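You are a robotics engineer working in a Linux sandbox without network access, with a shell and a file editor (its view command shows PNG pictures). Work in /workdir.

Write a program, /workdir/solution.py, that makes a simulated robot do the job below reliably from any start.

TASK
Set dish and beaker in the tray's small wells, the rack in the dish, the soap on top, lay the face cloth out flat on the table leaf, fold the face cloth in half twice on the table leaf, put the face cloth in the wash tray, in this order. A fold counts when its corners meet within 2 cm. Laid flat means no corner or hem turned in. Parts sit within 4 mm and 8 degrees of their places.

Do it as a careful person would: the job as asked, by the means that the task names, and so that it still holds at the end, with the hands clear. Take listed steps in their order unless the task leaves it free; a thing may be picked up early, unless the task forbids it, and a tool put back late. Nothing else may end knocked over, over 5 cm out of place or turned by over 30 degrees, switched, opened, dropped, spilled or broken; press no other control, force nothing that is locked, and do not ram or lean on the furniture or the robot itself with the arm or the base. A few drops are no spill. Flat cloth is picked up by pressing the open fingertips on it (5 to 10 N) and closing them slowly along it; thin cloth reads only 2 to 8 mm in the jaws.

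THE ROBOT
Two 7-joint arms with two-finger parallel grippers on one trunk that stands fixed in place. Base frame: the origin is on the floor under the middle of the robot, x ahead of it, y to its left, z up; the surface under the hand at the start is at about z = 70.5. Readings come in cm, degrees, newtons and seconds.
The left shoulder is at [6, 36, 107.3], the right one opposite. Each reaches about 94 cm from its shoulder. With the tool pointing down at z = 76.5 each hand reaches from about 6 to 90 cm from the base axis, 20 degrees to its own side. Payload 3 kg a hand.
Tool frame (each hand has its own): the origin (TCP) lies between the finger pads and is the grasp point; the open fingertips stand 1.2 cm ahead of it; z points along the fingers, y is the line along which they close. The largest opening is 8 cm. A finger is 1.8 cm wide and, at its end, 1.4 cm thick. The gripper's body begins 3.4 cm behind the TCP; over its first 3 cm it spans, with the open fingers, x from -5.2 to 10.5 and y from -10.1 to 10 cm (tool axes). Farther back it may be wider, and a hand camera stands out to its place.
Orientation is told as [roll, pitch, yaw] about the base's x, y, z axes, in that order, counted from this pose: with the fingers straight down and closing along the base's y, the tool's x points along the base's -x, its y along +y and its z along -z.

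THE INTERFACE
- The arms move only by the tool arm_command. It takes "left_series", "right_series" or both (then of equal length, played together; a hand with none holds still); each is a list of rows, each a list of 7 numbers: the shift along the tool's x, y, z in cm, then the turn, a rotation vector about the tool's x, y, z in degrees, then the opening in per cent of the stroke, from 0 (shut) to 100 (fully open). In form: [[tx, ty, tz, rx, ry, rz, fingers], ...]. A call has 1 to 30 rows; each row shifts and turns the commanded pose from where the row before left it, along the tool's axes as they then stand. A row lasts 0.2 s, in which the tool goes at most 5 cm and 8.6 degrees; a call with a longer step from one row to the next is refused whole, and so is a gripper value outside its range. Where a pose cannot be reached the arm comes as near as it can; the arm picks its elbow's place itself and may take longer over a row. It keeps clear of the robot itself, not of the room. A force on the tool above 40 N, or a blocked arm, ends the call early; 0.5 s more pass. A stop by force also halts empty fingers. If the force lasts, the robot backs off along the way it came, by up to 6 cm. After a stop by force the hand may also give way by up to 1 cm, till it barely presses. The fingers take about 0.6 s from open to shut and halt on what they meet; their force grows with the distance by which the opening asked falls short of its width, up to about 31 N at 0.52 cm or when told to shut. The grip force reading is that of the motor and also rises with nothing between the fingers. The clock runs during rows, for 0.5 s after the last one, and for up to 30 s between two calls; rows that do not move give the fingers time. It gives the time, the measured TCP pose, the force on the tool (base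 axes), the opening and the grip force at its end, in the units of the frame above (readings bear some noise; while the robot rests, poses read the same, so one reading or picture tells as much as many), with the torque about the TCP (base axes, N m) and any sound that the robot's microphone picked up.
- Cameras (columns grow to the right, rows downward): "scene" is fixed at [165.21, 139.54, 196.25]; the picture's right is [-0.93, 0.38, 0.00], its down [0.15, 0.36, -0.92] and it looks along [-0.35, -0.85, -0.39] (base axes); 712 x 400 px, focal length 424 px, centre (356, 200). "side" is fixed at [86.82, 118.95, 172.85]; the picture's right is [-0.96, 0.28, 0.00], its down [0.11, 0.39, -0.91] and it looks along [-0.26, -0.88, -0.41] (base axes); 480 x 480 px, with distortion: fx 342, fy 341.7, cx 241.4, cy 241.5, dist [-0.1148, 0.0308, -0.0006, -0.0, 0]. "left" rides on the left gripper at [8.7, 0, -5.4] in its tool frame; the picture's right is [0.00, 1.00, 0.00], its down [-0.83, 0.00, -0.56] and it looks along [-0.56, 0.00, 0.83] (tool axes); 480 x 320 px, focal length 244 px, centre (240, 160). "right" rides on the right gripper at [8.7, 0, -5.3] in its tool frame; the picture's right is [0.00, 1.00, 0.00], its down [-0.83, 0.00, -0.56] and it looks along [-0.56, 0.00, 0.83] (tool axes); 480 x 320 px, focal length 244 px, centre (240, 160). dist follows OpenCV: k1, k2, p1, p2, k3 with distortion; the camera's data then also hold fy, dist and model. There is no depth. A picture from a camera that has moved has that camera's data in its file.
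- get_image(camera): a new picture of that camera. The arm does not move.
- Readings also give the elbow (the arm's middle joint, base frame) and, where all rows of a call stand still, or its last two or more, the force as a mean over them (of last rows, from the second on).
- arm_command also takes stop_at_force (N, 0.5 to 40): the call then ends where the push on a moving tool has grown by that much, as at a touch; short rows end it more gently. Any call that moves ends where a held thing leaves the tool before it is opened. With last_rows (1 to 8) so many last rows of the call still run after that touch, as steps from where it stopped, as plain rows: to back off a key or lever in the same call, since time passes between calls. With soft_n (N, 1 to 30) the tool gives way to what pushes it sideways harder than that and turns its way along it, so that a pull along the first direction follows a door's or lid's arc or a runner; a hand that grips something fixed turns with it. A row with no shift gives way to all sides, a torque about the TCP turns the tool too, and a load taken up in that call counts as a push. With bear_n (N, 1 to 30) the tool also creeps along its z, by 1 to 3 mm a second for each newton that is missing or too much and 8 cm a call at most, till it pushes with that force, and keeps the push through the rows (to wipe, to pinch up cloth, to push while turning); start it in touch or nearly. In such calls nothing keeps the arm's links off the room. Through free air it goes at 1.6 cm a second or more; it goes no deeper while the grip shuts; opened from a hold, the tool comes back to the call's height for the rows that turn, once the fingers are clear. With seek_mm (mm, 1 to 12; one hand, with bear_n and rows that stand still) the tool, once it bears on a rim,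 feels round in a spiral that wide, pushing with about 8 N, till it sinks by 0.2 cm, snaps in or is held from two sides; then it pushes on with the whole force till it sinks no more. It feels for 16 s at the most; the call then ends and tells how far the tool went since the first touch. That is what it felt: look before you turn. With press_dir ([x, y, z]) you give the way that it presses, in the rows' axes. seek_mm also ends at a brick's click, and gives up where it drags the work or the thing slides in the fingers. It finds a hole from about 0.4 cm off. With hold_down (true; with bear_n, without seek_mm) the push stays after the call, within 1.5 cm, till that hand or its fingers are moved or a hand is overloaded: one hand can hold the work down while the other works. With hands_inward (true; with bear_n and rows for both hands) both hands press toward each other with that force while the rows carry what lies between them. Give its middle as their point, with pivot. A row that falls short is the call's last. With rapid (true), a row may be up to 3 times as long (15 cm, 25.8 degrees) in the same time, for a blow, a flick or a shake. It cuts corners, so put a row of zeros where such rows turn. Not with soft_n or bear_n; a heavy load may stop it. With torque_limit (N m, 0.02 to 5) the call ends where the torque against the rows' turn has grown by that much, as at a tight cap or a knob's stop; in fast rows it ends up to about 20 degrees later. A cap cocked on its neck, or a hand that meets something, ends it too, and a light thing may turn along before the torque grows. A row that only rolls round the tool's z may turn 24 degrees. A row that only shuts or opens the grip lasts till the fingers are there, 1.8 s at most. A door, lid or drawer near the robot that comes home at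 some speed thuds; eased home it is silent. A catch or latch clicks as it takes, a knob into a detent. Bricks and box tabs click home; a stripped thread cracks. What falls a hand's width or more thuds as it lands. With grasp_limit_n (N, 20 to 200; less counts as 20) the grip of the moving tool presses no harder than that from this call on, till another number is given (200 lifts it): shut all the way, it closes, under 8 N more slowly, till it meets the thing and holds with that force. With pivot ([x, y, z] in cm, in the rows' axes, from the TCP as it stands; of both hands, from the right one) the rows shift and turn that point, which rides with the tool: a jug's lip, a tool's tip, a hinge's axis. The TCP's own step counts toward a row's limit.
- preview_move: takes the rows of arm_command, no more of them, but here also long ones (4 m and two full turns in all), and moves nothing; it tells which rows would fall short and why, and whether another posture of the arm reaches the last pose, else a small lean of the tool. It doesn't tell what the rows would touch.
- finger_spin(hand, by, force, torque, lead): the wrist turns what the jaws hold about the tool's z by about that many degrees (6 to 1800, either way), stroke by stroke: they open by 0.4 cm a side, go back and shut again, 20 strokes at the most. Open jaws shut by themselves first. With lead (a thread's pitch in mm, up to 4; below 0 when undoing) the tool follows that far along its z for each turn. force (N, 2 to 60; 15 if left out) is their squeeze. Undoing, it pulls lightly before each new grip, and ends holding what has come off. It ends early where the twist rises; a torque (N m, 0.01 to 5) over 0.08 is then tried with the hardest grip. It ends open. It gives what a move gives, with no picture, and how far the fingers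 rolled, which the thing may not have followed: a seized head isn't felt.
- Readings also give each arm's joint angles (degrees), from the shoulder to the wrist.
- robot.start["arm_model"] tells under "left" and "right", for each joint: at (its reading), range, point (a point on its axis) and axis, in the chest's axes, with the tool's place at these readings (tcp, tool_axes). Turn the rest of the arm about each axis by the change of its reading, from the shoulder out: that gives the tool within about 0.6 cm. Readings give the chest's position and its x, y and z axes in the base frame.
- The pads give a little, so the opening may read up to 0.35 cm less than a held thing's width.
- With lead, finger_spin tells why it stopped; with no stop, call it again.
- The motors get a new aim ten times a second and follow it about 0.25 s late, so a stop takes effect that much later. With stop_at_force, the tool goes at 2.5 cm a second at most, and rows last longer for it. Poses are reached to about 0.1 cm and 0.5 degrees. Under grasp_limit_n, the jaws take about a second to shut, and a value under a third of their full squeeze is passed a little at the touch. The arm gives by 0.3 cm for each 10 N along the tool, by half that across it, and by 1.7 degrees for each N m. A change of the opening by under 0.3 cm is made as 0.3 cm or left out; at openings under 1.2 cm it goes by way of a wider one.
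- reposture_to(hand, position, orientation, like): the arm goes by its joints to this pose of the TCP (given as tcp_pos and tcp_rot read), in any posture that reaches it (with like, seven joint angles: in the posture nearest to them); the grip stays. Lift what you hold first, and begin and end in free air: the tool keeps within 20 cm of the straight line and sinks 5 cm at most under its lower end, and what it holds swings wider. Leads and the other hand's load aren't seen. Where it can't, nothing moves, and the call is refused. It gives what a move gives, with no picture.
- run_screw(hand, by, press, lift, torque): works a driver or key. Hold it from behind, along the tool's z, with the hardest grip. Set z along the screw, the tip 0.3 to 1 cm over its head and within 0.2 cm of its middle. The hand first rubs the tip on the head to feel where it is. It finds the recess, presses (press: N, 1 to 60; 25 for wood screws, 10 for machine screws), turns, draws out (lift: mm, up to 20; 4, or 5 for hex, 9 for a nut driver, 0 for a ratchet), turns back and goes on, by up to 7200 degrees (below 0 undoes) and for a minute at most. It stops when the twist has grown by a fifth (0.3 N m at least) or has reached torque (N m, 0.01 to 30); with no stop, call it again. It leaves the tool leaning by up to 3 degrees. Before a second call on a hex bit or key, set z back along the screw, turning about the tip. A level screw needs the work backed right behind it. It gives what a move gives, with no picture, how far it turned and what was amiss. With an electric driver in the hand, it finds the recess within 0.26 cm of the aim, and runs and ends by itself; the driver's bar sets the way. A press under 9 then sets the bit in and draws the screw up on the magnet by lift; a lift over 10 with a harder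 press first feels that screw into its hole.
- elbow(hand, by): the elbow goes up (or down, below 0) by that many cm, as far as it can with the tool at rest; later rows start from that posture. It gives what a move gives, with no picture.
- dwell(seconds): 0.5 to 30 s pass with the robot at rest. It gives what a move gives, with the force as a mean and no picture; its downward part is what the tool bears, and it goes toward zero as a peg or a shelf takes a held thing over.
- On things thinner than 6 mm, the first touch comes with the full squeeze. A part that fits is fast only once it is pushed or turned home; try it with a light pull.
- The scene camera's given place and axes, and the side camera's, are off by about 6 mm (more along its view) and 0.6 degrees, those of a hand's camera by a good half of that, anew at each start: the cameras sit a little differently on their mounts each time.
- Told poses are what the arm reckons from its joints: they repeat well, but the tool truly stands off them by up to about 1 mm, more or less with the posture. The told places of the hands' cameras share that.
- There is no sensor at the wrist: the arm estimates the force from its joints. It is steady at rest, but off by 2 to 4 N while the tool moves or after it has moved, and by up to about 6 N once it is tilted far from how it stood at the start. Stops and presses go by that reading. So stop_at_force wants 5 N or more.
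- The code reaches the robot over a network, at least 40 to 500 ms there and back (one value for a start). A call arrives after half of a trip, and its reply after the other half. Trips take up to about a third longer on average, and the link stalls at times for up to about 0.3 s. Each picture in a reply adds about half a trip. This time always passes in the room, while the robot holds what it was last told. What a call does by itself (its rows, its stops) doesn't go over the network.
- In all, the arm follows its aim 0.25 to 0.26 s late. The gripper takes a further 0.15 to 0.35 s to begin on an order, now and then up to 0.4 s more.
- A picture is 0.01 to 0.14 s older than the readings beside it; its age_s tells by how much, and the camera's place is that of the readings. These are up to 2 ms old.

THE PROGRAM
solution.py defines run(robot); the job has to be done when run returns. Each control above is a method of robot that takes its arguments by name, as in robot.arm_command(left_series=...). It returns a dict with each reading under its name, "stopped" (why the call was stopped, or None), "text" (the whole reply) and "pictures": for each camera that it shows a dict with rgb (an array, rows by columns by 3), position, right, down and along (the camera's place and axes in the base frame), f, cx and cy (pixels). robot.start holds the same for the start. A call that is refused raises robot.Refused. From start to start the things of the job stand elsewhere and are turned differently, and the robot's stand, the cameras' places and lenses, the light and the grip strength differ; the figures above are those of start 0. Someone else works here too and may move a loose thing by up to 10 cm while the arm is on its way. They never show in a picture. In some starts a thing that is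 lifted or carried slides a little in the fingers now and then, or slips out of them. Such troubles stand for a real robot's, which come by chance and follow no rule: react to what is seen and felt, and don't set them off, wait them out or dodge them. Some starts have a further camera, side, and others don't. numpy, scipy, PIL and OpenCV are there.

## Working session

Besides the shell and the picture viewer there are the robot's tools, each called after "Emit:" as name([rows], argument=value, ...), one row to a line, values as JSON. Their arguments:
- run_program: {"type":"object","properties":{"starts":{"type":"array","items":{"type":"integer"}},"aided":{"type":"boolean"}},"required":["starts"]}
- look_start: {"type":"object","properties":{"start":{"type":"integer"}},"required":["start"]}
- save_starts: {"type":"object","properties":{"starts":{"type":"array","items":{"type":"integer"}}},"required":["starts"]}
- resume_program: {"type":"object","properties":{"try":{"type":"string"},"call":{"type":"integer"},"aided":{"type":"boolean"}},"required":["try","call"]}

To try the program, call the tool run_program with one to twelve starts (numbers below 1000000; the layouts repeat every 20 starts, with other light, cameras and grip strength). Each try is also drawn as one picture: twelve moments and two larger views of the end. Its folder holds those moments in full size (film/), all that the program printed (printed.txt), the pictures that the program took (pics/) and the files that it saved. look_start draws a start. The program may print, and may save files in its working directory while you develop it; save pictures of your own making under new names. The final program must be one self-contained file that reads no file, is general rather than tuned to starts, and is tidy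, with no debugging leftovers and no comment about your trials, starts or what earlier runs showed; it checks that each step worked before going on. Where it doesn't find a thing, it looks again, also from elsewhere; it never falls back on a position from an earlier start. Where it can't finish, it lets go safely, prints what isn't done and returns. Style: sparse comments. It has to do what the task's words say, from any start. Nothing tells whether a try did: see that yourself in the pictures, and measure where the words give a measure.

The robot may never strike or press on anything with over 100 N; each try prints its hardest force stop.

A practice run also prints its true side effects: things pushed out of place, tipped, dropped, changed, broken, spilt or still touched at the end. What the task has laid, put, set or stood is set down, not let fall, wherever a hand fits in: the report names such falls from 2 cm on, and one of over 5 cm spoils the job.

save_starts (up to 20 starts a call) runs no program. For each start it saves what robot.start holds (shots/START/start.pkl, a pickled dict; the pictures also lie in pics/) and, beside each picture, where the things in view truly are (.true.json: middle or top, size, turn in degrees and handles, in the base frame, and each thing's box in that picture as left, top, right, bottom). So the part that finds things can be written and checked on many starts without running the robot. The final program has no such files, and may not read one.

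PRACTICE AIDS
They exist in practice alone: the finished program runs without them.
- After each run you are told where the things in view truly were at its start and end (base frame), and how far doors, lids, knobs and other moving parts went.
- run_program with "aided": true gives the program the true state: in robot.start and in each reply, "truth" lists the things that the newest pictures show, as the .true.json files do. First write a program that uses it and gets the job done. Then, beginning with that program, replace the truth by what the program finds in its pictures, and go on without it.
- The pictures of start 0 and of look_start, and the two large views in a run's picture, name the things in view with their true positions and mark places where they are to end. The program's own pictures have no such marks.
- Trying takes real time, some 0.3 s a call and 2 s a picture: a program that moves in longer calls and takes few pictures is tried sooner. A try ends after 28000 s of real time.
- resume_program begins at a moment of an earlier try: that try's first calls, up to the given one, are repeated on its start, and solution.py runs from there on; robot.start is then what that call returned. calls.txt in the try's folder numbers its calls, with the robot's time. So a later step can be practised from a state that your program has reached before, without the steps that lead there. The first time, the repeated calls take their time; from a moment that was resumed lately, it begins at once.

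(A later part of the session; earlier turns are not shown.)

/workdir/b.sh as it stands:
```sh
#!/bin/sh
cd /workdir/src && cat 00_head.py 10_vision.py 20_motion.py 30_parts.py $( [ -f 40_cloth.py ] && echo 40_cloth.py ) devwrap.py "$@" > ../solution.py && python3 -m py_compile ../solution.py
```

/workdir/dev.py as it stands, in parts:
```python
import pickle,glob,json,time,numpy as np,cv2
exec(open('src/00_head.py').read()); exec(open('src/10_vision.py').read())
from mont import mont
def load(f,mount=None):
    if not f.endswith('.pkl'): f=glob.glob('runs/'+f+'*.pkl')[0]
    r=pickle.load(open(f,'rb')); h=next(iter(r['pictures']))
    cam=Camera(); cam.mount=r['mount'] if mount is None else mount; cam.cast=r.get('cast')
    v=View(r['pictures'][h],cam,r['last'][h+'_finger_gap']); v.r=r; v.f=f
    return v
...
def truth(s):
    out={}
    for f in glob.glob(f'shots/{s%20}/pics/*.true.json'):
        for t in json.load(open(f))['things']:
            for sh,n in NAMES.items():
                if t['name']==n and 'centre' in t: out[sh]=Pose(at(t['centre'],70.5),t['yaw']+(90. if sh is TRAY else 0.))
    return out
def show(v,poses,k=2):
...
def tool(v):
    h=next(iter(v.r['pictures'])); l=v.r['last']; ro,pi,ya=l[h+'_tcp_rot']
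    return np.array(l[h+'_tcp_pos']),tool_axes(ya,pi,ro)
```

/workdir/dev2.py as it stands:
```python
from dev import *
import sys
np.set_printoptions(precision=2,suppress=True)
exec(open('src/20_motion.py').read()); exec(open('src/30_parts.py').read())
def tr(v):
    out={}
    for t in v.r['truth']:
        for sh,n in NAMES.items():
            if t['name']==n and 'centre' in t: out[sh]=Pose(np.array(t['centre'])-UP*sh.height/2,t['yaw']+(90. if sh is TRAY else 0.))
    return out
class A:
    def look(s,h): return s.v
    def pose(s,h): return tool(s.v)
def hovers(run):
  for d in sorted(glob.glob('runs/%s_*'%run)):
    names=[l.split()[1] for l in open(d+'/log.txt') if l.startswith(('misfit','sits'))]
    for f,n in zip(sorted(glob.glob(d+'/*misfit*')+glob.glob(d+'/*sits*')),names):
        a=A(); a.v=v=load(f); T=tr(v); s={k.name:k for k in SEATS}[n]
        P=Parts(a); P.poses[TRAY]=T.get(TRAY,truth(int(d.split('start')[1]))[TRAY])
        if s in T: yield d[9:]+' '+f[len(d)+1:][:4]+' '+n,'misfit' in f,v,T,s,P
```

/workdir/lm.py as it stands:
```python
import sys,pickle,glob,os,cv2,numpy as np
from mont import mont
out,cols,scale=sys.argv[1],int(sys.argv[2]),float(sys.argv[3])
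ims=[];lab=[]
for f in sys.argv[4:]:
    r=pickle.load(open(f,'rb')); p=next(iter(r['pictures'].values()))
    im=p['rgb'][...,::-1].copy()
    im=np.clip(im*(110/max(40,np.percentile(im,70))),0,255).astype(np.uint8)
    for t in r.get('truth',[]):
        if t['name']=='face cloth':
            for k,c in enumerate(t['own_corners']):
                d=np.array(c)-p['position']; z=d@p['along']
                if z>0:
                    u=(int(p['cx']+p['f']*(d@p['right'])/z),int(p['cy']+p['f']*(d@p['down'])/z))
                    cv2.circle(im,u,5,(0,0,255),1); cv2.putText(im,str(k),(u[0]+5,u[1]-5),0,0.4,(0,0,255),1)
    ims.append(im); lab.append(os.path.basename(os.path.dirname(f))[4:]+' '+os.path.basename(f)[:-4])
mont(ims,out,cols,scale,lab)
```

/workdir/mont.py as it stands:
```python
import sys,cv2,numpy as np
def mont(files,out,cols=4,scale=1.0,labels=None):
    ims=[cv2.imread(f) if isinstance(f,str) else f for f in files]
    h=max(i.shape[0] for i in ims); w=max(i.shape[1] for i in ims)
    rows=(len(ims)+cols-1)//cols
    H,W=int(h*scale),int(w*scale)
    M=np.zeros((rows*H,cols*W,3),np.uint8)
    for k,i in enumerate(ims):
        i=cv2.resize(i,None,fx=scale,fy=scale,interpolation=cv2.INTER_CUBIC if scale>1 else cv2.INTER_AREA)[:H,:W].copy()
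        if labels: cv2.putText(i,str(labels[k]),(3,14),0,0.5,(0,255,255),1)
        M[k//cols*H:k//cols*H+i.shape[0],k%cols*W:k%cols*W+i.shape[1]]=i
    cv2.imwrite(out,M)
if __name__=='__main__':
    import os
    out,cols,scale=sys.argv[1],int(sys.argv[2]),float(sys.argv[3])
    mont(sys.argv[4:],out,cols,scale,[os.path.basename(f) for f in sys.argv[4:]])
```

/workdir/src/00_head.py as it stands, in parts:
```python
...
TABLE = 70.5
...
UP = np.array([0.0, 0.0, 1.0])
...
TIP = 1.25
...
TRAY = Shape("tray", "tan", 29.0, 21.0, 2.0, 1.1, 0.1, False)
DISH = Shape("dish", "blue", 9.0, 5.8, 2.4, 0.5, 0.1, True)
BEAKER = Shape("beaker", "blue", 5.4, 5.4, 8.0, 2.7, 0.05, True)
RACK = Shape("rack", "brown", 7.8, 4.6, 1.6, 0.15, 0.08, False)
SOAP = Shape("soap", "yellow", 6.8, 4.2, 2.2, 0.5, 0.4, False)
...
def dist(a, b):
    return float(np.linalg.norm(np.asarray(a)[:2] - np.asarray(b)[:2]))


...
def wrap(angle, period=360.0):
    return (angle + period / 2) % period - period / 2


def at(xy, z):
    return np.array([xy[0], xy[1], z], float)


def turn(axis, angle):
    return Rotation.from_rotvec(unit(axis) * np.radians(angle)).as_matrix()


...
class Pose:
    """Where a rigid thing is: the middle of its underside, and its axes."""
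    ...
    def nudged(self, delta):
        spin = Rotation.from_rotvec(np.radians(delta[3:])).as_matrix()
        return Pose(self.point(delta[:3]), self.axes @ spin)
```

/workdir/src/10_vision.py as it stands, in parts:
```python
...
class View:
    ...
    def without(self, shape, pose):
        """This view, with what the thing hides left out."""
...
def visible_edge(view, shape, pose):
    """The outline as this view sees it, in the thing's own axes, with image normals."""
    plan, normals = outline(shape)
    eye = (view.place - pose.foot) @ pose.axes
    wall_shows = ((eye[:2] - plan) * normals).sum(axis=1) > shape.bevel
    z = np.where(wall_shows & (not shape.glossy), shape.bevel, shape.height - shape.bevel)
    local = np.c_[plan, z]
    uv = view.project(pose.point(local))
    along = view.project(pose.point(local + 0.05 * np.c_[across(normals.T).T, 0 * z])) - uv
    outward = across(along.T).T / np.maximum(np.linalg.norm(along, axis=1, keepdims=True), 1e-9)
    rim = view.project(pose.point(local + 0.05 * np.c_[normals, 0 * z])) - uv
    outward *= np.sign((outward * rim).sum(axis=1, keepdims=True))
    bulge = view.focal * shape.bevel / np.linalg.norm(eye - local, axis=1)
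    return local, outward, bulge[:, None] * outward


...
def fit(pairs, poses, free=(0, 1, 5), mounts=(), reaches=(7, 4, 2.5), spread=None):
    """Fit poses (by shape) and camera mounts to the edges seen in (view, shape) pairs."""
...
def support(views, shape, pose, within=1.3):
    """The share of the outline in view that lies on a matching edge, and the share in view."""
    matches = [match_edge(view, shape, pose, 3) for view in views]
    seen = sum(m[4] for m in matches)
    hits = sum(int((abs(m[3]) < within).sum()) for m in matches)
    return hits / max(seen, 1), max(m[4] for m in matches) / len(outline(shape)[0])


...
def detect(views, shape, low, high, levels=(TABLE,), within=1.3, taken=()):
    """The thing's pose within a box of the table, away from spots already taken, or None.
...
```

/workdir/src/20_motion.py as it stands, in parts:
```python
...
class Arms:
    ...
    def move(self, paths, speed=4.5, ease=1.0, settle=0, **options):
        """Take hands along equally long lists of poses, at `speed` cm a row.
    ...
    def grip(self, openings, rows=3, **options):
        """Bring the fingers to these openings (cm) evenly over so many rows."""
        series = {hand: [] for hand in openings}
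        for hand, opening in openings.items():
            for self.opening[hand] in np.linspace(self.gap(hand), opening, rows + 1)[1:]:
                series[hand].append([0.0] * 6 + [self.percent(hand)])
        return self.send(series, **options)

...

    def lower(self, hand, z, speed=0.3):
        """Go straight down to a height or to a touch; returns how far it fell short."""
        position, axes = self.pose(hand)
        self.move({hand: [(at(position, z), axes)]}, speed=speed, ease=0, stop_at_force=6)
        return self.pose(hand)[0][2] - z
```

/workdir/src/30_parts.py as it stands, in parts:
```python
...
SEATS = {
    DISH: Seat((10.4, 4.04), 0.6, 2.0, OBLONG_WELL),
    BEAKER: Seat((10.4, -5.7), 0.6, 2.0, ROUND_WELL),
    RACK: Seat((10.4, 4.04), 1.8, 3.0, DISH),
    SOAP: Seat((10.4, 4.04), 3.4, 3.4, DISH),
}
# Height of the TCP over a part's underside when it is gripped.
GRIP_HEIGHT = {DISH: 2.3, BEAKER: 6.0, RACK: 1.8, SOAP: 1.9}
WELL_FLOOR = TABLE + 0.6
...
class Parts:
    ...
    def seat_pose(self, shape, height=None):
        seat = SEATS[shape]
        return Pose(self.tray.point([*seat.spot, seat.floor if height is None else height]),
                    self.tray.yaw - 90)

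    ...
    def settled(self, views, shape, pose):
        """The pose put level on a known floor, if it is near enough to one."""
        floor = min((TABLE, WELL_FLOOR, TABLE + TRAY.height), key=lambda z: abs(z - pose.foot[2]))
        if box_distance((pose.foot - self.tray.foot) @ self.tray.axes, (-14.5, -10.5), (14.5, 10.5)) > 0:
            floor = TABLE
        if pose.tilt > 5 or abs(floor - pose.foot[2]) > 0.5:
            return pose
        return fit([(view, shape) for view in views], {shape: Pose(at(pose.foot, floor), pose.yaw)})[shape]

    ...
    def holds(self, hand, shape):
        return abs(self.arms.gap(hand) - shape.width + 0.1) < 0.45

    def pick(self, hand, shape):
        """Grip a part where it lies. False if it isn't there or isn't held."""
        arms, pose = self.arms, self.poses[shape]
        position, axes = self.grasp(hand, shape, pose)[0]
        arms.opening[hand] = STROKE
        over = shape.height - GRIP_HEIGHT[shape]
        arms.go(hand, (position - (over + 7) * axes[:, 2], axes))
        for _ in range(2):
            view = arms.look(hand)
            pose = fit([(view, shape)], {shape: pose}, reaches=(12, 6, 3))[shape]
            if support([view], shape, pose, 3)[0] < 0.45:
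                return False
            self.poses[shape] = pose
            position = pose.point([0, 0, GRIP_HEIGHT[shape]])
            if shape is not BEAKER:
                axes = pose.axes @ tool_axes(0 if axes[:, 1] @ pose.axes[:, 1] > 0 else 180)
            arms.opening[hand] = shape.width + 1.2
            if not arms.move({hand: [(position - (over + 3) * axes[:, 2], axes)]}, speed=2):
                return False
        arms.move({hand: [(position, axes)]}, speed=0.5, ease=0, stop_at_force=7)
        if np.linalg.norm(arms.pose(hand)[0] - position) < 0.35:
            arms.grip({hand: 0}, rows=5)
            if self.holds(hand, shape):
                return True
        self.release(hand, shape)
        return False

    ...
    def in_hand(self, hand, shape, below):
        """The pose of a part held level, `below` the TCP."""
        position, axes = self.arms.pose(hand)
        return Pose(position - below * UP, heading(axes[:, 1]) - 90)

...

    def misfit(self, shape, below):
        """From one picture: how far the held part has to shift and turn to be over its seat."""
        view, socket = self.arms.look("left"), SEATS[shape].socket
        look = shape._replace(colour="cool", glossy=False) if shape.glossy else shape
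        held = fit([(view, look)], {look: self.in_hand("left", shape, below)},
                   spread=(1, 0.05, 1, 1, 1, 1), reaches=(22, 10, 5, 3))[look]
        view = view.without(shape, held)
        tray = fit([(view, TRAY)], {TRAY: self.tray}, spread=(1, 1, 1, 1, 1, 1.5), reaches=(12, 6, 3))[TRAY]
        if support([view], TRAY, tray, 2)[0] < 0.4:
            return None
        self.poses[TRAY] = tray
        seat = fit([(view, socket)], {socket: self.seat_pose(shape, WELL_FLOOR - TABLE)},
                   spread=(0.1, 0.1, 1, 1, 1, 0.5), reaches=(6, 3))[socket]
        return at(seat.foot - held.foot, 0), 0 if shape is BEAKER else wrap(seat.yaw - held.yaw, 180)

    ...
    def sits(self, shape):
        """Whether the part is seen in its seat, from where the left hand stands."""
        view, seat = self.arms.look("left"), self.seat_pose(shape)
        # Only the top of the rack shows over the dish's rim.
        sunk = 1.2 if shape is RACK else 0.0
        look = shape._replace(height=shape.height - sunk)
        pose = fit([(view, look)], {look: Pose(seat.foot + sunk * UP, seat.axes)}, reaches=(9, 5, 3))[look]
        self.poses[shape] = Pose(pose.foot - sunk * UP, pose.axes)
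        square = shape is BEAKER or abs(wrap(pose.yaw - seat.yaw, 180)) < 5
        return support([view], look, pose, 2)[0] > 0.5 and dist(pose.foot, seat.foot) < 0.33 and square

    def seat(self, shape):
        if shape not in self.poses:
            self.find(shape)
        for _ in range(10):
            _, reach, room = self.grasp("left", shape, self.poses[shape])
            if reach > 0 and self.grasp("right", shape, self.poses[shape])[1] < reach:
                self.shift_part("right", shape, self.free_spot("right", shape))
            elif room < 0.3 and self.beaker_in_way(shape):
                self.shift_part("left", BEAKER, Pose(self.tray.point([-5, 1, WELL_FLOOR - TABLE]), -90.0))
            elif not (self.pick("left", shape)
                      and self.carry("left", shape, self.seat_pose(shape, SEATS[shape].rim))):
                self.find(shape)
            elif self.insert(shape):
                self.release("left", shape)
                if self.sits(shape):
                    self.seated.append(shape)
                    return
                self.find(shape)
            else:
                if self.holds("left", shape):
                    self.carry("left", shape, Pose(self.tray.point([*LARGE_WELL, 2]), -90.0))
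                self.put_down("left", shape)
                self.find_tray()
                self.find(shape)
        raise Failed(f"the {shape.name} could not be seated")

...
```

View /workdir/v/a.png

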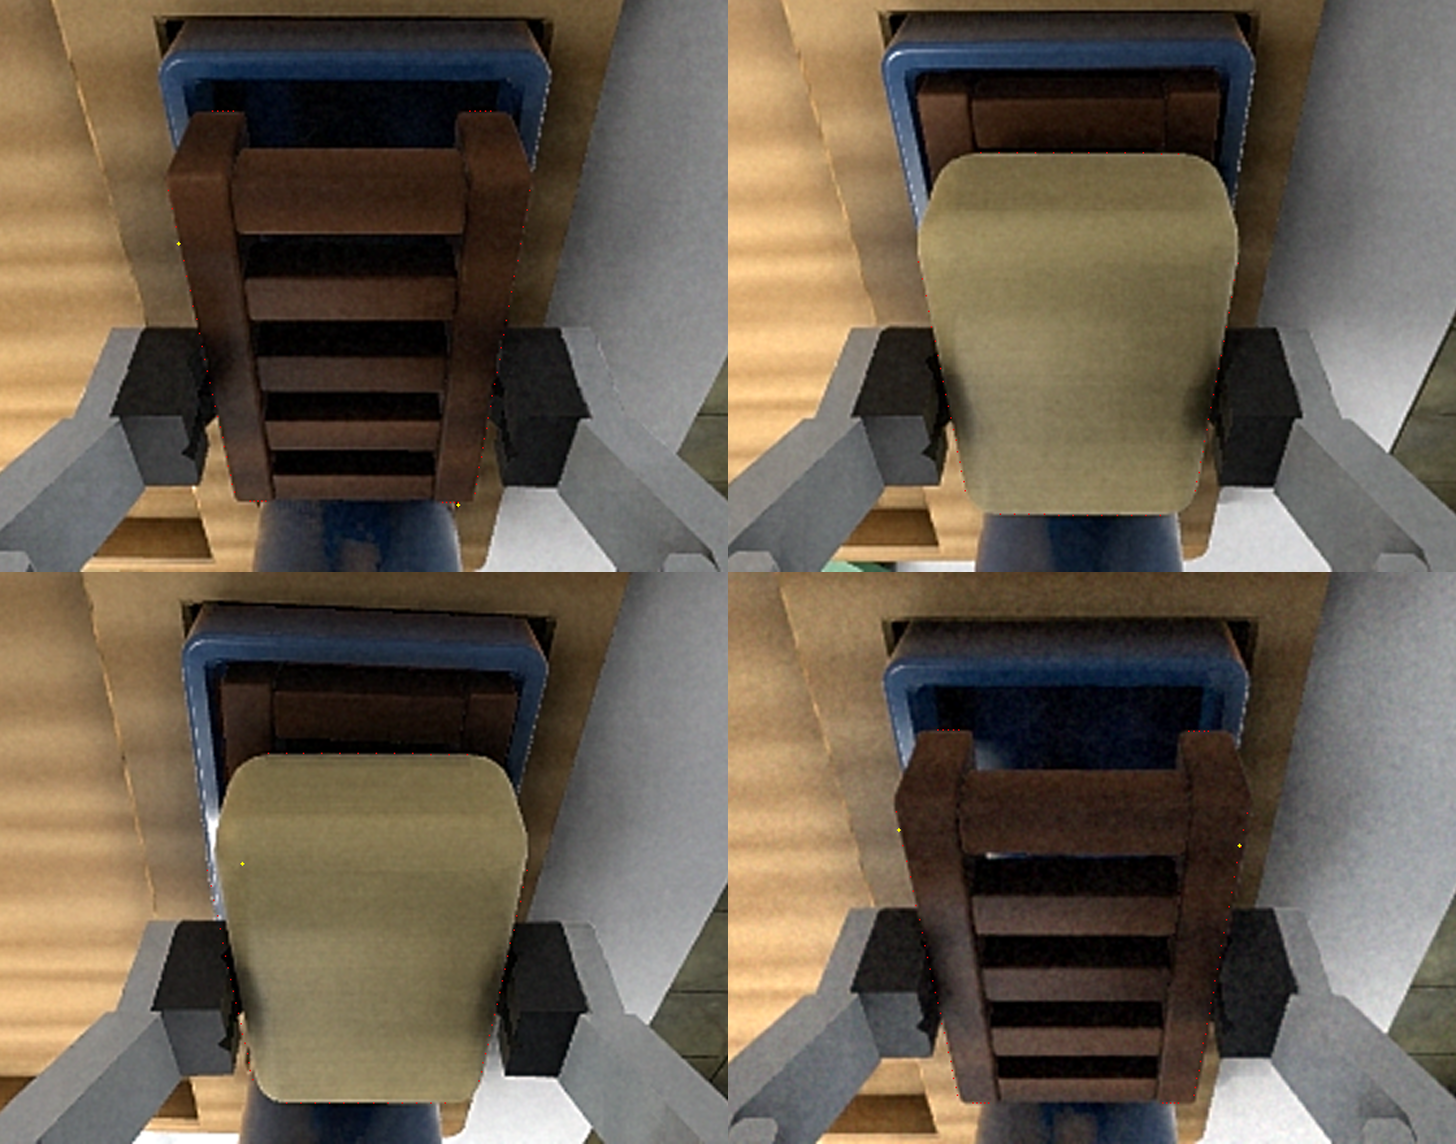

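```bash
cd /workdir && python3 - <<'E'
p='src/20_motion.py'; s=open(p).read()
a=s.index('    def lower(')
s=s[:a]+'''    def lower(self, hand, z, speed=0.3):
        """Go straight down to a height or to a touch; returns how far it fell short.

        The force reading is noisy, so a touch counts only if it is felt twice.
        """
        position, axes = self.pose(hand)
        short = np.inf
        for limit in (6, 7, 8, 9):
            self.move({hand: [(at(position, z), axes)]}, speed=speed, ease=0, stop_at_force=limit)
            before, short = short, self.pose(hand)[0][2] - z
            if short < 0.2 or before - short < 0.25:
                break
        return short


'''
open(p,'w').write(s)
p='src/30_parts.py'; s=open(p).read()
s=s.replace('{DISH: 2.3, BEAKER: 6.0, RACK: 1.8, SOAP: 1.9}','{DISH: 2.15, BEAKER: 5.7, RACK: 1.7, SOAP: 1.55}')
s=s.replace('if pose.tilt > 5 or','if pose.tilt > 12 or')
s=s.replace('''        arms.move({hand: [(position, axes)]}, speed=0.5, ease=0, stop_at_force=7)
        if np.linalg.norm(arms.pose(hand)[0] - position) < 0.35:
            arms.grip({hand: 0}, rows=5)
''','''        if any(arms.move({hand: [(position, axes)]}, speed=0.5, ease=0, stop_at_force=limit)
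               or arms.pose(hand)[0][2] < position[2] + 0.35 for limit in (7, 8)):
            arms.grip({hand: 0}, rows=4)
''')
a=s.index('    def misfit('); b=s.index('    def seat(self')
s=s[:a]+'''    def track_tray(self, view):
        """Follow small shifts of the tray. False if it isn't seen where it was."""
        tray = fit([(view, TRAY)], {TRAY: self.tray}, spread=(0.1, 0.1, 1, 1, 1, 0.03), reaches=(9, 5, 3))[TRAY]
        if support([view], TRAY, tray, 2.5)[0] < 0.4:
            return False
        self.poses[TRAY] = tray
        return True

    def misfit(self, shape, below):
        """From one picture: the held part's depth under the TCP, and its shift and turn to its seat."""
        view, socket = self.arms.look("left"), SEATS[shape].socket
        look = shape._replace(colour="cool", glossy=False) if shape.glossy else shape
        guess = self.in_hand("left", shape, below)
        for slack in (0.3, 0.02):
            held = fit([(view, look)], {look: guess}, free=(0, 1, 2, 5),
                       spread=(1, 0.03, slack, 1, 1, 0.5), reaches=(22, 10, 5, 3))[look]
            if abs(held.foot[2] - guess.foot[2]) > 0.2:
                break
        view = view.without(shape, held)
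        if not self.track_tray(view):
            return None
        seat = fit([(view, socket)], {socket: self.seat_pose(shape, WELL_FLOOR - TABLE)},
                   spread=(0.1, 0.1, 1, 1, 1, 0.3), reaches=(7, 4, 3))[socket]
        return (below + guess.foot[2] - held.foot[2], at(seat.foot - held.foot, 0),
                0 if shape is BEAKER else wrap(seat.yaw - held.yaw, 180))

    def insert(self, shape):
        """Line the held part up by sight and lower it into its seat. False if it won't go in."""
        arms, seat, below = self.arms, SEATS[shape], GRIP_HEIGHT[shape]
        rim = TABLE + seat.rim
        for _ in range(6):
            position, axes = arms.pose("left")
            arms.move({"left": [(at(position, rim + below + 1), axes)]}, speed=1, settle=1)
            misfit = self.misfit(shape, below) if self.holds("left", shape) else None
            if misfit is None:
                return False
            below, shift, spin = misfit
            position, axes = arms.pose("left")
            arms.move({"left": [(position + shift, turn(UP, spin) @ axes)]}, speed=1, ease=0)
            if np.linalg.norm(shift) > 0.4:
                continue
            end = max(TABLE + seat.floor + below - 0.05, rim + TIP + 0.05)
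            if arms.lower("left", end, speed=0.25) < (0.8 if shape is SOAP else 0.5 * (rim + below - end)):
                return True
        return False

    def sits(self, shape):
        """Whether the part is seen in its seat, from where the left hand stands."""
        view = self.arms.look("left")
        self.track_tray(view)
        seat = self.seat_pose(shape)
        # Only the top of the rack shows over the dish's rim.
        sunk = 1.2 if shape is RACK else 0.0
        look = shape._replace(height=shape.height - sunk)
        pose = fit([(view, look)], {look: Pose(seat.foot + sunk * UP, seat.axes)}, reaches=(9, 5, 3))[look]
        self.poses[shape] = Pose(pose.foot - sunk * UP, pose.axes)
        square = shape is BEAKER or abs(wrap(pose.yaw - seat.yaw, 180)) < 5
        near = dist(pose.foot, seat.foot) < (0.3 if shape is SOAP else 0.4)
        return support([view], look, pose, 2)[0] > 0.5 and near and square

'''+s[b:]
open(p,'w').write(s)
E
cat > t4.py <<'E'
from dev2 import *
for lab,mis,v,T,s,P in hovers('006'):
    seat=P.seat_pose(s); P.poses[TRAY]=P.tray.nudged(np.array([.15,-.1,0,0,0,.2]))
    if mis:
        m=P.misfit(s,{DISH: 2.3, BEAKER: 6.0, RACK: 1.8, SOAP: 1.9}[s]); e=(m[1]-(seat.foot-T[s].foot))[:2]
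        if np.abs(e).max()>.1: print(lab,'err',e,'below err %.2f'%(tool(v)[0][2]-T[s].foot[2]-m[0]))
    else:
        ok=P.sits(s); e=(P.poses[s].foot-P.seat_pose(s).foot)-(T[s].foot-seat.foot)
        if np.abs(e[:2]).max()>.15 or not ok: print(lab,'sits',ok,'true',(T[s].foot-seat.foot),'err',e[:2])
E
python3 t4.py
```

```text
start13 L013 dish sits True true [ 0.1  -0.04  0.  ] err [-0.08  0.27]
start13 L016 beaker err [-0.11 -0.1 ] below err -0.03
start13 L021 rack sits True true [ 0.   -0.04  0.  ] err [-0.    0.16]
start13 L025 soap sits True true [ 0.1  -0.04  0.  ] err [-0.07  0.23]
start13 L031 soap sits True true [0.   0.06 0.  ] err [0.05 0.16]
start15 L013 dish sits True true [0.1  0.06 0.  ] err [-0.06  0.22]
start15 L031 soap sits True true [ 0.2  -0.14  0.  ] err [-0.04  0.17]
start19 L013 dish sits True true [-0.1  -0.04  0.  ] err [0.05 0.24]
start19 L027 soap err [-0.1   0.08] below err -0.01
start19 L028 soap sits False true [0.   0.06 0.  ] err [-0.02  0.24]
start4 L011 dish sits True true [ 0.   -0.04  0.  ] err [-0.01  0.23]
start4 L016 beaker err [ 0.04 -0.12] below err -0.02
start4 L032 soap sits True true [-0.1  -0.04  0.  ] err [0.05 0.2 ]
start5 L018 dish sits True true [-0.1   0.06  0.  ] err [0.06 0.22]
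start9 L012 dish err [-0.06  0.11] below err -0.13
start9 L014 dish sits True true [-0.1  -0.14  0.  ] err [0.04 0.36]
start9 L023 rack err [-0.02 -0.11] below err -0.02
start9 L024 rack sits True true [ 0.   -0.04  0.  ] err [-0.02  0.21]
start9 L038 soap sits False true [0.   0.06 0.  ] err [0.03 0.27]
```

```bash
cd /workdir && cat > t4.py <<'E'
from dev2 import *
ims=[]
for lab,mis,v,T,s,P in hovers('006'):
    if mis or s not in(SOAP,DISH): continue
    t0=P.tray; P.poses[TRAY]=P.tray.nudged(np.array([.15,-.1,0,0,0,.2])); ok=P.sits(s)
    d=fit([(v,DISH)],{DISH:P.seat_pose(DISH)},spread=(.2,.2,1,1,1,.5))[DISH]
    print(lab,'tray err',(P.tray.foot-t0.foot)[:2],'part err',(P.poses[s].foot-T[s].foot)[:2],'dish err',(d.foot-T[DISH].foot)[:2])
    if lab.startswith('start9'): ims.append(show(v,{s:P.poses[s],TRAY:P.tray},3)[:700,300:1100])
mont(ims,'v/a.png',2,1)
E
python3 t4.py
```

```text
start13 L013 dish tray err [ 0.06 -0.31] part err [-0.04 -0.  ] dish err [-0.04 -0.01]
start13 L025 soap tray err [ 0.05 -0.26] part err [-0.04  0.01] dish err [-0.05 -0.01]
start13 L031 soap tray err [-0.08 -0.26] part err [-0.04 -0.06] dish err [-0.09 -0.02]
start15 L013 dish tray err [ 0.03 -0.27] part err [-0.05 -0.01] dish err [-0.06 -0.01]
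start15 L031 soap tray err [ 0.04 -0.16] part err [-0.01  0.04] dish err [0.02 0.01]
start19 L013 dish tray err [-0.05 -0.31] part err [-0.01 -0.03] dish err [-0.01 -0.04]
start19 L028 soap tray err [-0.07 -0.28] part err [-0.1  0. ] dish err [-0.02 -0.02]
start4 L011 dish tray err [ 0.02 -0.25] part err [-0.01  0.01] dish err [-0.01  0.01]
start4 L032 soap tray err [-0.   -0.21] part err [0.03 0.02] dish err [-0.04  0.02]
start5 L018 dish tray err [ 0.02 -0.35] part err [ 0.07 -0.09] dish err [ 0.07 -0.1 ]
start5 L033 soap tray err [ 0.03 -0.26] part err [ 0.04 -0.08] dish err [ 0.1  -0.06]
start9 L014 dish tray err [ 0.07 -0.34] part err [0.09 0.05] dish err [0.09 0.05]
start9 L038 soap tray err [ 0.05 -0.27] part err [0.07 0.04] dish err [0.08 0.09]
```

View /workdir/v/a.png

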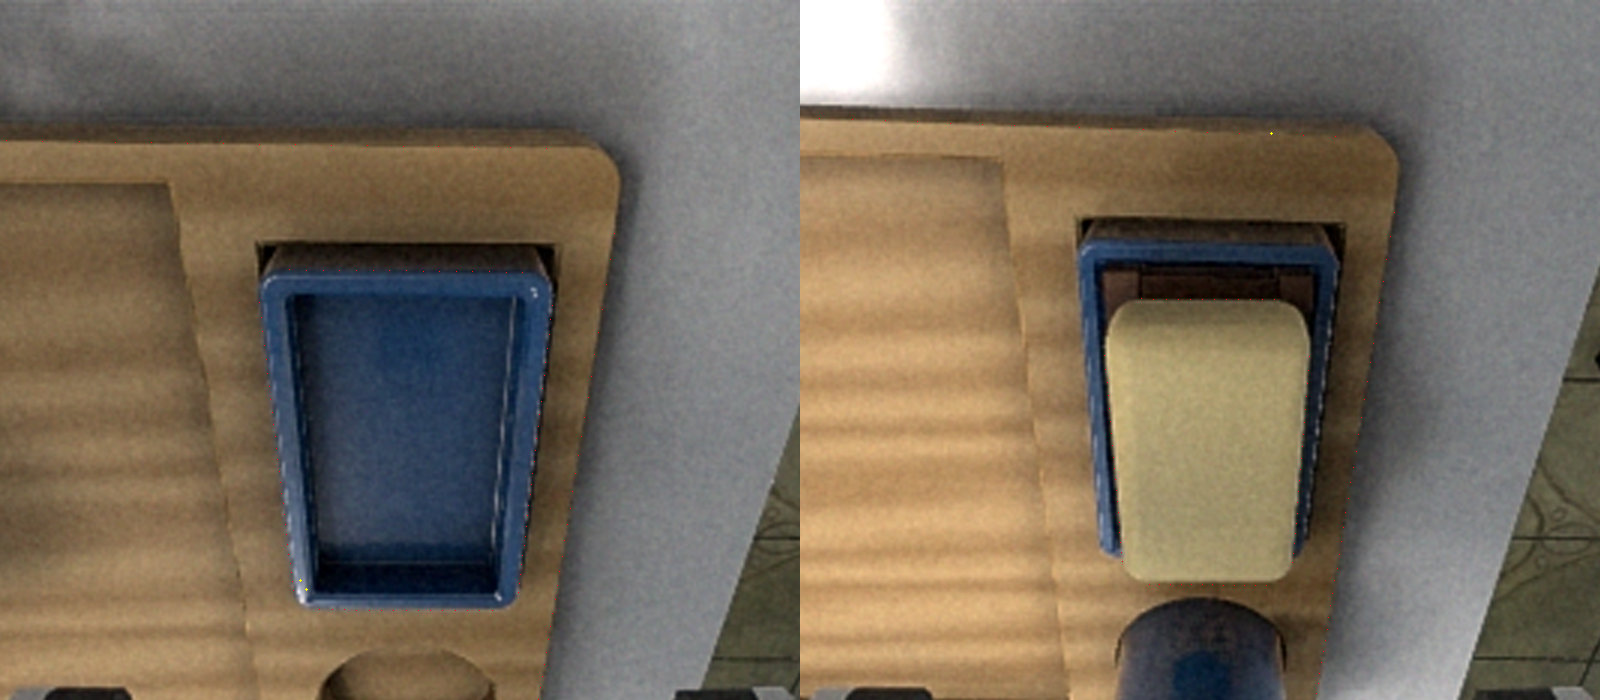

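```bash
cd /workdir && python3 - <<'E'
p='src/30_parts.py'; s=open(p).read()
a=s.index('    def track_tray('); b=s.index('    def misfit(')
s=s[:a]+'''    def socket(self, view, shape):
        """The well or dish that takes a part, as seen; None if the tray is no longer there."""
        tray = fit([(view, TRAY)], {TRAY: self.tray}, spread=(0.1, 0.1, 1, 1, 1, 0.03), reaches=(9, 5, 3))[TRAY]
        if support([view], TRAY, tray, 2.5)[0] < 0.4:
            return None
        socket, expected = SEATS[shape].socket, self.seat_pose(shape, WELL_FLOOR - TABLE)
        seen = fit([(view, socket)], {socket: expected},
                   spread=(0.1, 0.1, 1, 1, 1, 0.3), reaches=(8, 4, 3))[socket]
        self.tray.foot += 0.7 * (seen.foot - expected.foot)
        return seen

'''+s[b:]
s=s.replace('''        view, socket = self.arms.look("left"), SEATS[shape].socket
''','''        view = self.arms.look("left")
''')
s=s.replace('''        view = view.without(shape, held)
        if not self.track_tray(view):
            return None
        seat = fit([(view, socket)], {socket: self.seat_pose(shape, WELL_FLOOR - TABLE)},
                   spread=(0.1, 0.1, 1, 1, 1, 0.3), reaches=(7, 4, 3))[socket]
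''','''        seat = self.socket(view.without(shape, held), shape)
        if seat is None:
            return None
''')
s=s.replace('''        view = self.arms.look("left")
        self.track_tray(view)
        seat = self.seat_pose(shape)
''','''        view, seat = self.arms.look("left"), self.seat_pose(shape)
''')
s=s.replace('''        square = shape is BEAKER or''','''        if shape is SOAP:
            seat = self.socket(view.without(shape, pose), shape) or seat
        square = shape is BEAKER or''')
open(p,'w').write(s)
E
cat > t4.py <<'E'
from dev2 import *
for lab,mis,v,T,s,P in hovers('006'):
    seat=P.seat_pose(s); P.poses[TRAY]=P.tray.nudged(np.array([.15,-.1,0,0,0,.2]))
    if mis:
        m=P.misfit(s,{DISH: 2.3, BEAKER: 6.0, RACK: 1.8, SOAP: 1.9}[s]); e=(m[1]-(seat.foot-T[s].foot))[:2]
        if np.abs(e).max()>.1: print(lab,'err',e,'below err %.2f'%(tool(v)[0][2]-T[s].foot[2]-m[0]))
    else:
        ok=P.sits(s)
        if not ok: print(lab,'sits',ok,'true',(T[s].foot-seat.foot))
E
python3 t4.py; cat src/e3.py | head -80; sed -n 1,200p src/base0.py | grep -n "^def \|^class \|    def "
```

```text
start13 L012 dish err [ 0.18 -0.09] below err 0.01
start15 L012 dish err [0.13 0.  ] below err -0.04
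start15 L019 beaker err [ 0.18 -0.1 ] below err 0.11
start19 L012 dish err [0.18 0.04] below err -0.01
start4 L016 beaker err [ 0.06 -0.11] below err -0.02
start5 L016 dish err [ 0.14 -0.01] below err 0.01
start5 L017 dish err [0.17 0.01] below err -0.06
start9 L012 dish err [0.07 0.11] below err -0.13
start9 L013 dish err [0.16 0.04] below err -0.10
start9 L023 rack err [-0.01 -0.12] below err -0.02
def aim(b,h,pt,yaw,pitch,dist):
    R=ori(yaw,pitch); al=R@np.array([-0.56,0,0.83]); al/=np.linalg.norm(al)
    up=R@np.array([0.83,0,0.56])
    cam=np.array(pt,float)-dist*al-0.12*dist*up
    b.go(**{h:(cam-R@np.array([8.7,0,-5.4]),R,100)})
def run(robot):
    b=Bot(robot); t0=time.time()
    tr=np.array(thing(robot.start,'wash tray')['centre']); X=tr[0]+1
    b.go(right=((45,-45,105),ori(0),100))
    aim(b,'left',tr+[0,-12,0],0,34,42); b.look('left','a')
    aim(b,'left',tr+[2,0,0],0,20,34); b.look('left','b')
    aim(b,'left',tr+[0,0,0],-90,20,30); b.look('left','c')
    aim(b,'left',tr+[0,0,0],-160,5,36); b.look('left','d')
    aim(b,'left',tr+[9,0,0],-90,0,24); b.look('left','e')
    aim(b,'left',tr+[9,0,0],0,20,22); b.look('left','f')
    aim(b,'left',tr+[0,-3,0],70,10,32); b.look('left','g')
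    for n in('soap dish','soap rack','bar of soap','beaker'):
        t=thing(robot.start,n); c=np.array(t['centre'])
        if n=='beaker': c[2]=76
        yw=(t['yaw']+135)%180-135
        aim(b,'left',c,yw,0,21); b.look('left',n.split()[-1])
        if n!='beaker':
            aim(b,'left',c,(yw+90+135)%180-135,0,21); b.look('left',n.split()[-1]+'2')
    print('real',time.time()-t0,'clock',b.last['clock'])
6:def ori(yaw=0,pitch=0,roll=0):
8:class Bot:
9:    def __init__(s,robot):
14:    def pose(s,h):
17:    def rows(s,h,way,counts):
28:    def go(s,left=None,right=None,step=4.,turn=8.,nmin=1,**kw):
44:    def look(s,cam,tag=''):
51:def things(r):
54:def thing(r,name,key='centre'):
```

```bash
cd /workdir && python3 - <<'E'
p='src/10_vision.py'; s=open(p).read()
s=s.replace('''    wall_shows = ((eye[:2] - plan) * normals).sum(axis=1) > shape.bevel
''','''    facing = ((eye[:2] - plan) * normals).sum(axis=1)
    # Seen at a grazing angle, the tray's wall mirrors the table.
    keep = (facing < 0) | (facing > 0.35 * eye[2]) | (shape is not TRAY)
    plan, normals, wall_shows = plan[keep], normals[keep], facing[keep] > shape.bevel
''')
open(p,'w').write(s)
p='src/30_parts.py'; s=open(p).read()
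s=s.replace('''        socket, expected = SEATS[shape].socket,''','''        self.poses[TRAY] = tray
        socket, expected = SEATS[shape].socket,''')
s=s.replace('self.tray.foot += 0.7 * (seen.foot - expected.foot)','tray.foot += seen.foot - expected.foot')
open(p,'w').write(s)
E
python3 t4.py; cat > t6.py <<'E'
from dev2 import *
for d in sorted(glob.glob('runs/006_*')):
    m=np.zeros(6); V=[load(f,m) for f in sorted(glob.glob(d+'/L00[0-3]*'))]; t=truth(int(d.split('start')[1]))[TRAY]
    p=detect(V[:1],TRAY,(35,-4),(83,44),within=3)
    q=fit([(v,TRAY) for v in V],{TRAY:Pose(p.foot,wrap(p.yaw,180))},mounts=[m],reaches=(10,5,3,2))[TRAY]
    print(d,q.foot-t.foot,round(q.yaw,2),m,np.round(support(V,TRAY,q),2), 'old',load(sorted(glob.glob(d+'/L009*'))[0]).mount)
E
python3 t6.py
```

```text
start13 L016 beaker err [-0.11 -0.1 ] below err -0.03
start19 L027 soap err [-0.1   0.09] below err -0.01
start4 L016 beaker err [ 0.04 -0.12] below err -0.02
start9 L012 dish err [-0.06  0.11] below err -0.13
start9 L023 rack err [-0.02 -0.12] below err -0.02
runs/006_start13 [ 0.01 -0.02  0.  ] 0.05 [ 0.06  0.24 -0.44 -0.03  0.24  0.17] [1. 1.] old [ 0.04  0.25 -0.44 -0.02  0.28  0.15]
runs/006_start15 [-0. -0.  0.] 0.2 [ 0.17  0.28 -0.04 -0.2  -0.05 -0.16] [1. 1.] old [ 0.16  0.29 -0.04 -0.19 -0.02 -0.23]
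runs/006_start19 [-0.05 -0.06  0.  ] -0.01 [-0.17  0.18 -0.28  0.29 -0.15 -0.15] [1.   0.94] old [-0.16  0.19 -0.29  0.32 -0.17 -0.1 ]
runs/006_start4 [-0.03  0.01  0.  ] -0.08 [-0.09 -0.16  0.17  0.1  -0.25 -0.05] [1. 1.] old [-0.08 -0.15  0.17  0.1  -0.26 -0.09]
runs/006_start5 [-0.01 -0.01  0.  ] -0.19 [-0.05 -0.17 -0.34 -0.36 -0.19 -0.13] [1. 1.] old [-0.04 -0.21 -0.35 -0.42 -0.19 -0.2 ]
runs/006_start9 [ 0.02 -0.01  0.  ] 0.09 [ 0.22 -0.03 -0.7  -0.16  0.15 -0.14] [1. 1.] old [ 0.26 -0.04 -0.7  -0.18  0.12 -0.36]
```

```bash
cd /workdir && python3 lm.py v/a.png 3 1.05 runs/006_start{4,5,9,13,15,19}/L005*; ls runs/003_start7 | head -30; cat cstat.py; grep -v "^ *$" runs/003_start7/printed.txt | cut -c1-220 | head -30
```

```text
L000_left_drag0.pkl
L001_right_drag0.pkl
L002_left_drag1.pkl
L003_right_drag1.pkl
L004_left_drag2.pkl
L005_right_drag2.pkl
L006_left_drag3.pkl
L007_right_drag3.pkl
calls.txt
film
film.png
pics
printed.txt
solution.py
import pickle,json,glob,numpy as np,cv2
def white(rgb):
    im=cv2.blur(rgb.astype(np.float32),(5,5))[::3,::3].reshape(-1,3)+1
    l=np.log(im); ch=np.c_[l[:,0]-l[:,1],l[:,2]-l[:,1]]
    ok=im[:,1]>np.percentile(im[:,1],35)
    c=np.zeros(2)
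    for rad in(.3,.15,.08,.05):
        m=ok&(np.linalg.norm(ch-c,axis=1)<rad); c=np.median(ch[m],0)
    return np.median(im[m,1])*np.exp([c[0],0,c[1]]),m.mean()
res={}
for s in range(20):
    st=pickle.load(open(f'shots/{s}/start.pkl','rb'))
    for h in('left','right'):
        p=st['pictures'][h]; w,fr=white(p['rgb'])
        im=cv2.GaussianBlur(p['rgb'].astype(np.float32),(0,0),1.5)/w
        o=[]
        for t in json.load(open(f'shots/{s}/pics/000_{h}.true.json'))['things']:
            if 'centre' not in t or t['name'] in('cotton wipe','small drawer'): continue
            c=np.array(t['centre'],float); 
            if 'foot_top_z' in t: c[2]=t['foot_top_z'][1]
            if t['name']=='wash tray': c[0]+=5
            d=c-p['position']; z=d@p['along']; u,v=int(240+p['f']*(d@p['right'])/z),int(160+p['f']*(d@p['down'])/z)
            if 5<u<475 and 5<v<225:
                q=im[v-1:v+2,u-1:u+2].mean((0,1))
                res.setdefault(t['name'],[]).append([np.log(q[0]/q[1]),np.log(q[2]/q[1]),q.mean()])
        if h=='left':
            q=np.median(im[150:200,420:470].reshape(-1,3),0); res.setdefault('floor',[]).append([np.log(q[0]/q[1]),np.log(q[2]/q[1]),q.mean()])
        print(s,h,w.round(),round(fr,2),end=' | ')
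    print()
for k,v in res.items():
    v=np.array(v); print(k,len(v),np.percentile(v,[0,10,50,90,100],axis=0).T.round(2).tolist())
pinch [54.22, -7.67, 72.07] 0.78 13.6
look left drag0 1.9s [([[46.9, 0.9, 71.8], [53.3, -26.3, 70.8], [52.8, -40.7, 76.2], [55.4, -16.9, 70.8]], 0.53, 76.6)]
look right drag0 1.6s [([[46.9, 0.9, 71.8], [53.3, -26.3, 70.8], [52.8, -40.6, 76.2], [55.4, -16.9, 70.8]], 0.53, 76.6)]
look left drag1 2.3s [([[63.0, -2.2, 71.1], [49.4, -21.6, 70.8], [51.4, -37.8, 76.4], [51.0, -20.9, 70.8]], 0.43, 76.6)]
look right drag1 1.8s [([[63.0, -2.2, 71.1], [49.4, -21.6, 70.8], [51.4, -37.9, 76.4], [51.0, -20.9, 70.8]], 0.43, 76.5)]
look left drag2 1.6s [([[59.1, -6.0, 71.1], [56.9, -16.4, 72.3], [52.9, -36.9, 76.7], [54.4, -15.3, 72.5]], 0.33, 76.8)]
look right drag2 1.8s [([[59.1, -6.0, 71.1], [56.9, -16.4, 72.3], [52.9, -36.9, 76.7], [54.4, -15.3, 72.5]], 0.33, 76.8)]
look left drag3 2.5s [([[48.0, 1.1, 71.1], [50.6, -22.2, 71.0], [53.5, -39.1, 75.0], [50.7, -20.1, 70.8]], 0.39, 77.5)]
look right drag3 2.2s [([[48.0, 1.1, 71.1], [50.6, -22.2, 71.0], [53.5, -39.1, 75.0], [50.7, -20.1, 70.8]], 0.39, 77.5)]
real 408.78784370422363 clock 87.7
```

View /workdir/v/a.png

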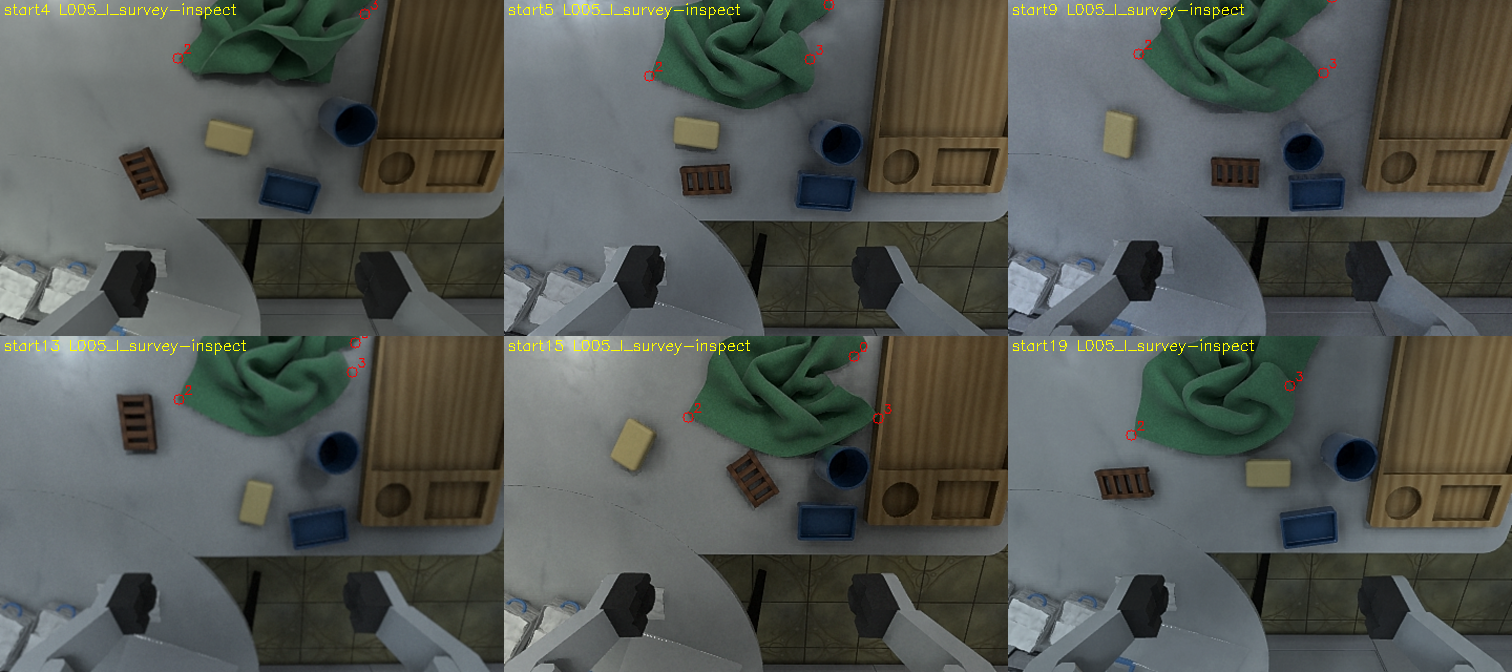

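```bash
cd /workdir && ls runs/006_start9/film; python3 - <<'E'
import json,glob,numpy as np
for s in range(20):
    C=None
    for f in glob.glob(f'shots/{s}/pics/*.true.json'):
        for t in json.load(open(f))['things']:
            if t['name']=='face cloth': C=np.array(t['own_corners'])
            if t['name']=='wash tray' and 'centre' in t: T=np.array(t['centre'])
    print(s,(C-[T[0]+1,T[1],70.5]).round(0).astype(int).tolist(),[int(round(np.linalg.norm(C[k]-C[(k+1)%4]))) for k in range(4)])
E
```

```text
00_0s.png
01_22s.png
02_42s.png
03_52s.png
04_70s.png
05_88s.png
06_105s.png
07_129s.png
08_154s.png
09_174s.png
10_209s.png
11_244s.png
0 [[-13, -13, 0], [-16, -23, 0], [-7, -38, 0], [-10, -14, 2]] [11, 17, 25, 3]
1 [[-16, -13, 0], [-17, -25, 0], [-3, -40, 0], [-8, -13, 2]] [11, 20, 27, 8]
2 [[-11, -17, 0], [-16, -27, 0], [-6, -41, 0], [-6, -16, 2]] [11, 17, 25, 6]
3 [[-14, -19, 0], [-16, -30, 0], [-7, -45, 0], [-14, -22, 4]] [11, 18, 25, 5]
4 [[-14, -12, 0], [-16, -23, 0], [-6, -38, 0], [-11, -15, 5]] [11, 18, 24, 7]
5 [[-13, -18, 0], [-16, -30, 0], [-4, -44, 0], [-6, -20, 1]] [13, 18, 23, 8]
6 [[-11, -17, 0], [-16, -27, 0], [-6, -41, 0], [-6, -16, 2]] [11, 17, 25, 6]
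7 [[-11, -17, 0], [-16, -27, 0], [-6, -41, 0], [-6, -16, 2]] [11, 17, 25, 6]
8 [[-14, -14, 0], [-18, -24, 0], [-8, -39, 0], [-16, -18, 4]] [11, 18, 22, 6]
9 [[-14, -19, 0], [-16, -31, 0], [-7, -45, 0], [-4, -19, 0]] [12, 17, 26, 9]
10 [[-14, -13, 0], [-16, -25, 0], [-8, -38, 0], [-9, -14, 2]] [12, 15, 24, 5]
11 [[-11, -17, 0], [-16, -27, 0], [-6, -41, 0], [-6, -16, 2]] [11, 17, 25, 6]
12 [[-13, -12, 0], [-16, -24, 0], [-6, -38, 0], [-8, -14, 1]] [12, 18, 25, 5]
13 [[-13, -14, 0], [-18, -24, 0], [-6, -38, 0], [-9, -14, 0]] [11, 19, 25, 4]
14 [[-16, -19, 0], [-18, -30, 0], [-4, -45, 0], [-11, -22, 3]] [11, 21, 25, 6]
15 [[-11, -14, 0], [-16, -26, 0], [-3, -38, 0], [-3, -11, 3]] [12, 18, 27, 9]
16 [[-15, -12, 0], [-18, -24, 0], [-4, -34, 0], [-12, -13, 3]] [12, 17, 23, 4]
17 [[-14, -21, 0], [-18, -30, 0], [-8, -46, 0], [-9, -21, 3]] [11, 19, 25, 6]
18 [[-15, -11, 0], [-17, -23, 0], [-7, -38, 0], [-4, -12, 3]] [12, 18, 26, 12]
19 [[-14, -20, 0], [-16, -33, 0], [-1, -47, 0], [-7, -24, 1]] [13, 20, 24, 8]
```

```bash
cd /workdir && python3 - <<'E'
import cv2,glob,json,numpy as np
from mont import mont
ims=[];lab=[]
for s in range(20):
    best=None
    for h in('left','right'):
        c=json.load(open(f'shots/{s}/pics/000_{h}.json')); T=json.load(open(f'shots/{s}/pics/000_{h}.true.json'))['things']
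        t=[t for t in T if t['name']=='face cloth']
        if not t: continue
        im=cv2.imread(f'shots/{s}/pics/000_{h}.png'); b=im.astype(int); n=((b[...,1]>b[...,2]*1.25)&(b[...,1]>b[...,0]*1.1)).sum()
        if best is None or n>best[0]: best=(n,im,c,t[0])
    if best is None: continue
    n,im,c,t=best; im=np.clip(im*(120/np.percentile(im,70)),0,255).astype(np.uint8)
    for k,p in enumerate(t['own_corners']):
        d=np.array(p)-c['position']; z=d@c['along']; u=(int(240+243.6*(d@c['right'])/z),int(160+243.6*(d@c['down'])/z)); cv2.circle(im,u,4,(0,0,255),1); cv2.putText(im,str(k),(u[0]+5,u[1]-5),0,.5,(0,0,255))
    ims.append(im); lab.append(s)
mont(ims,'v/a.png',5,.66,lab)
E
```

```text
(no output)
```

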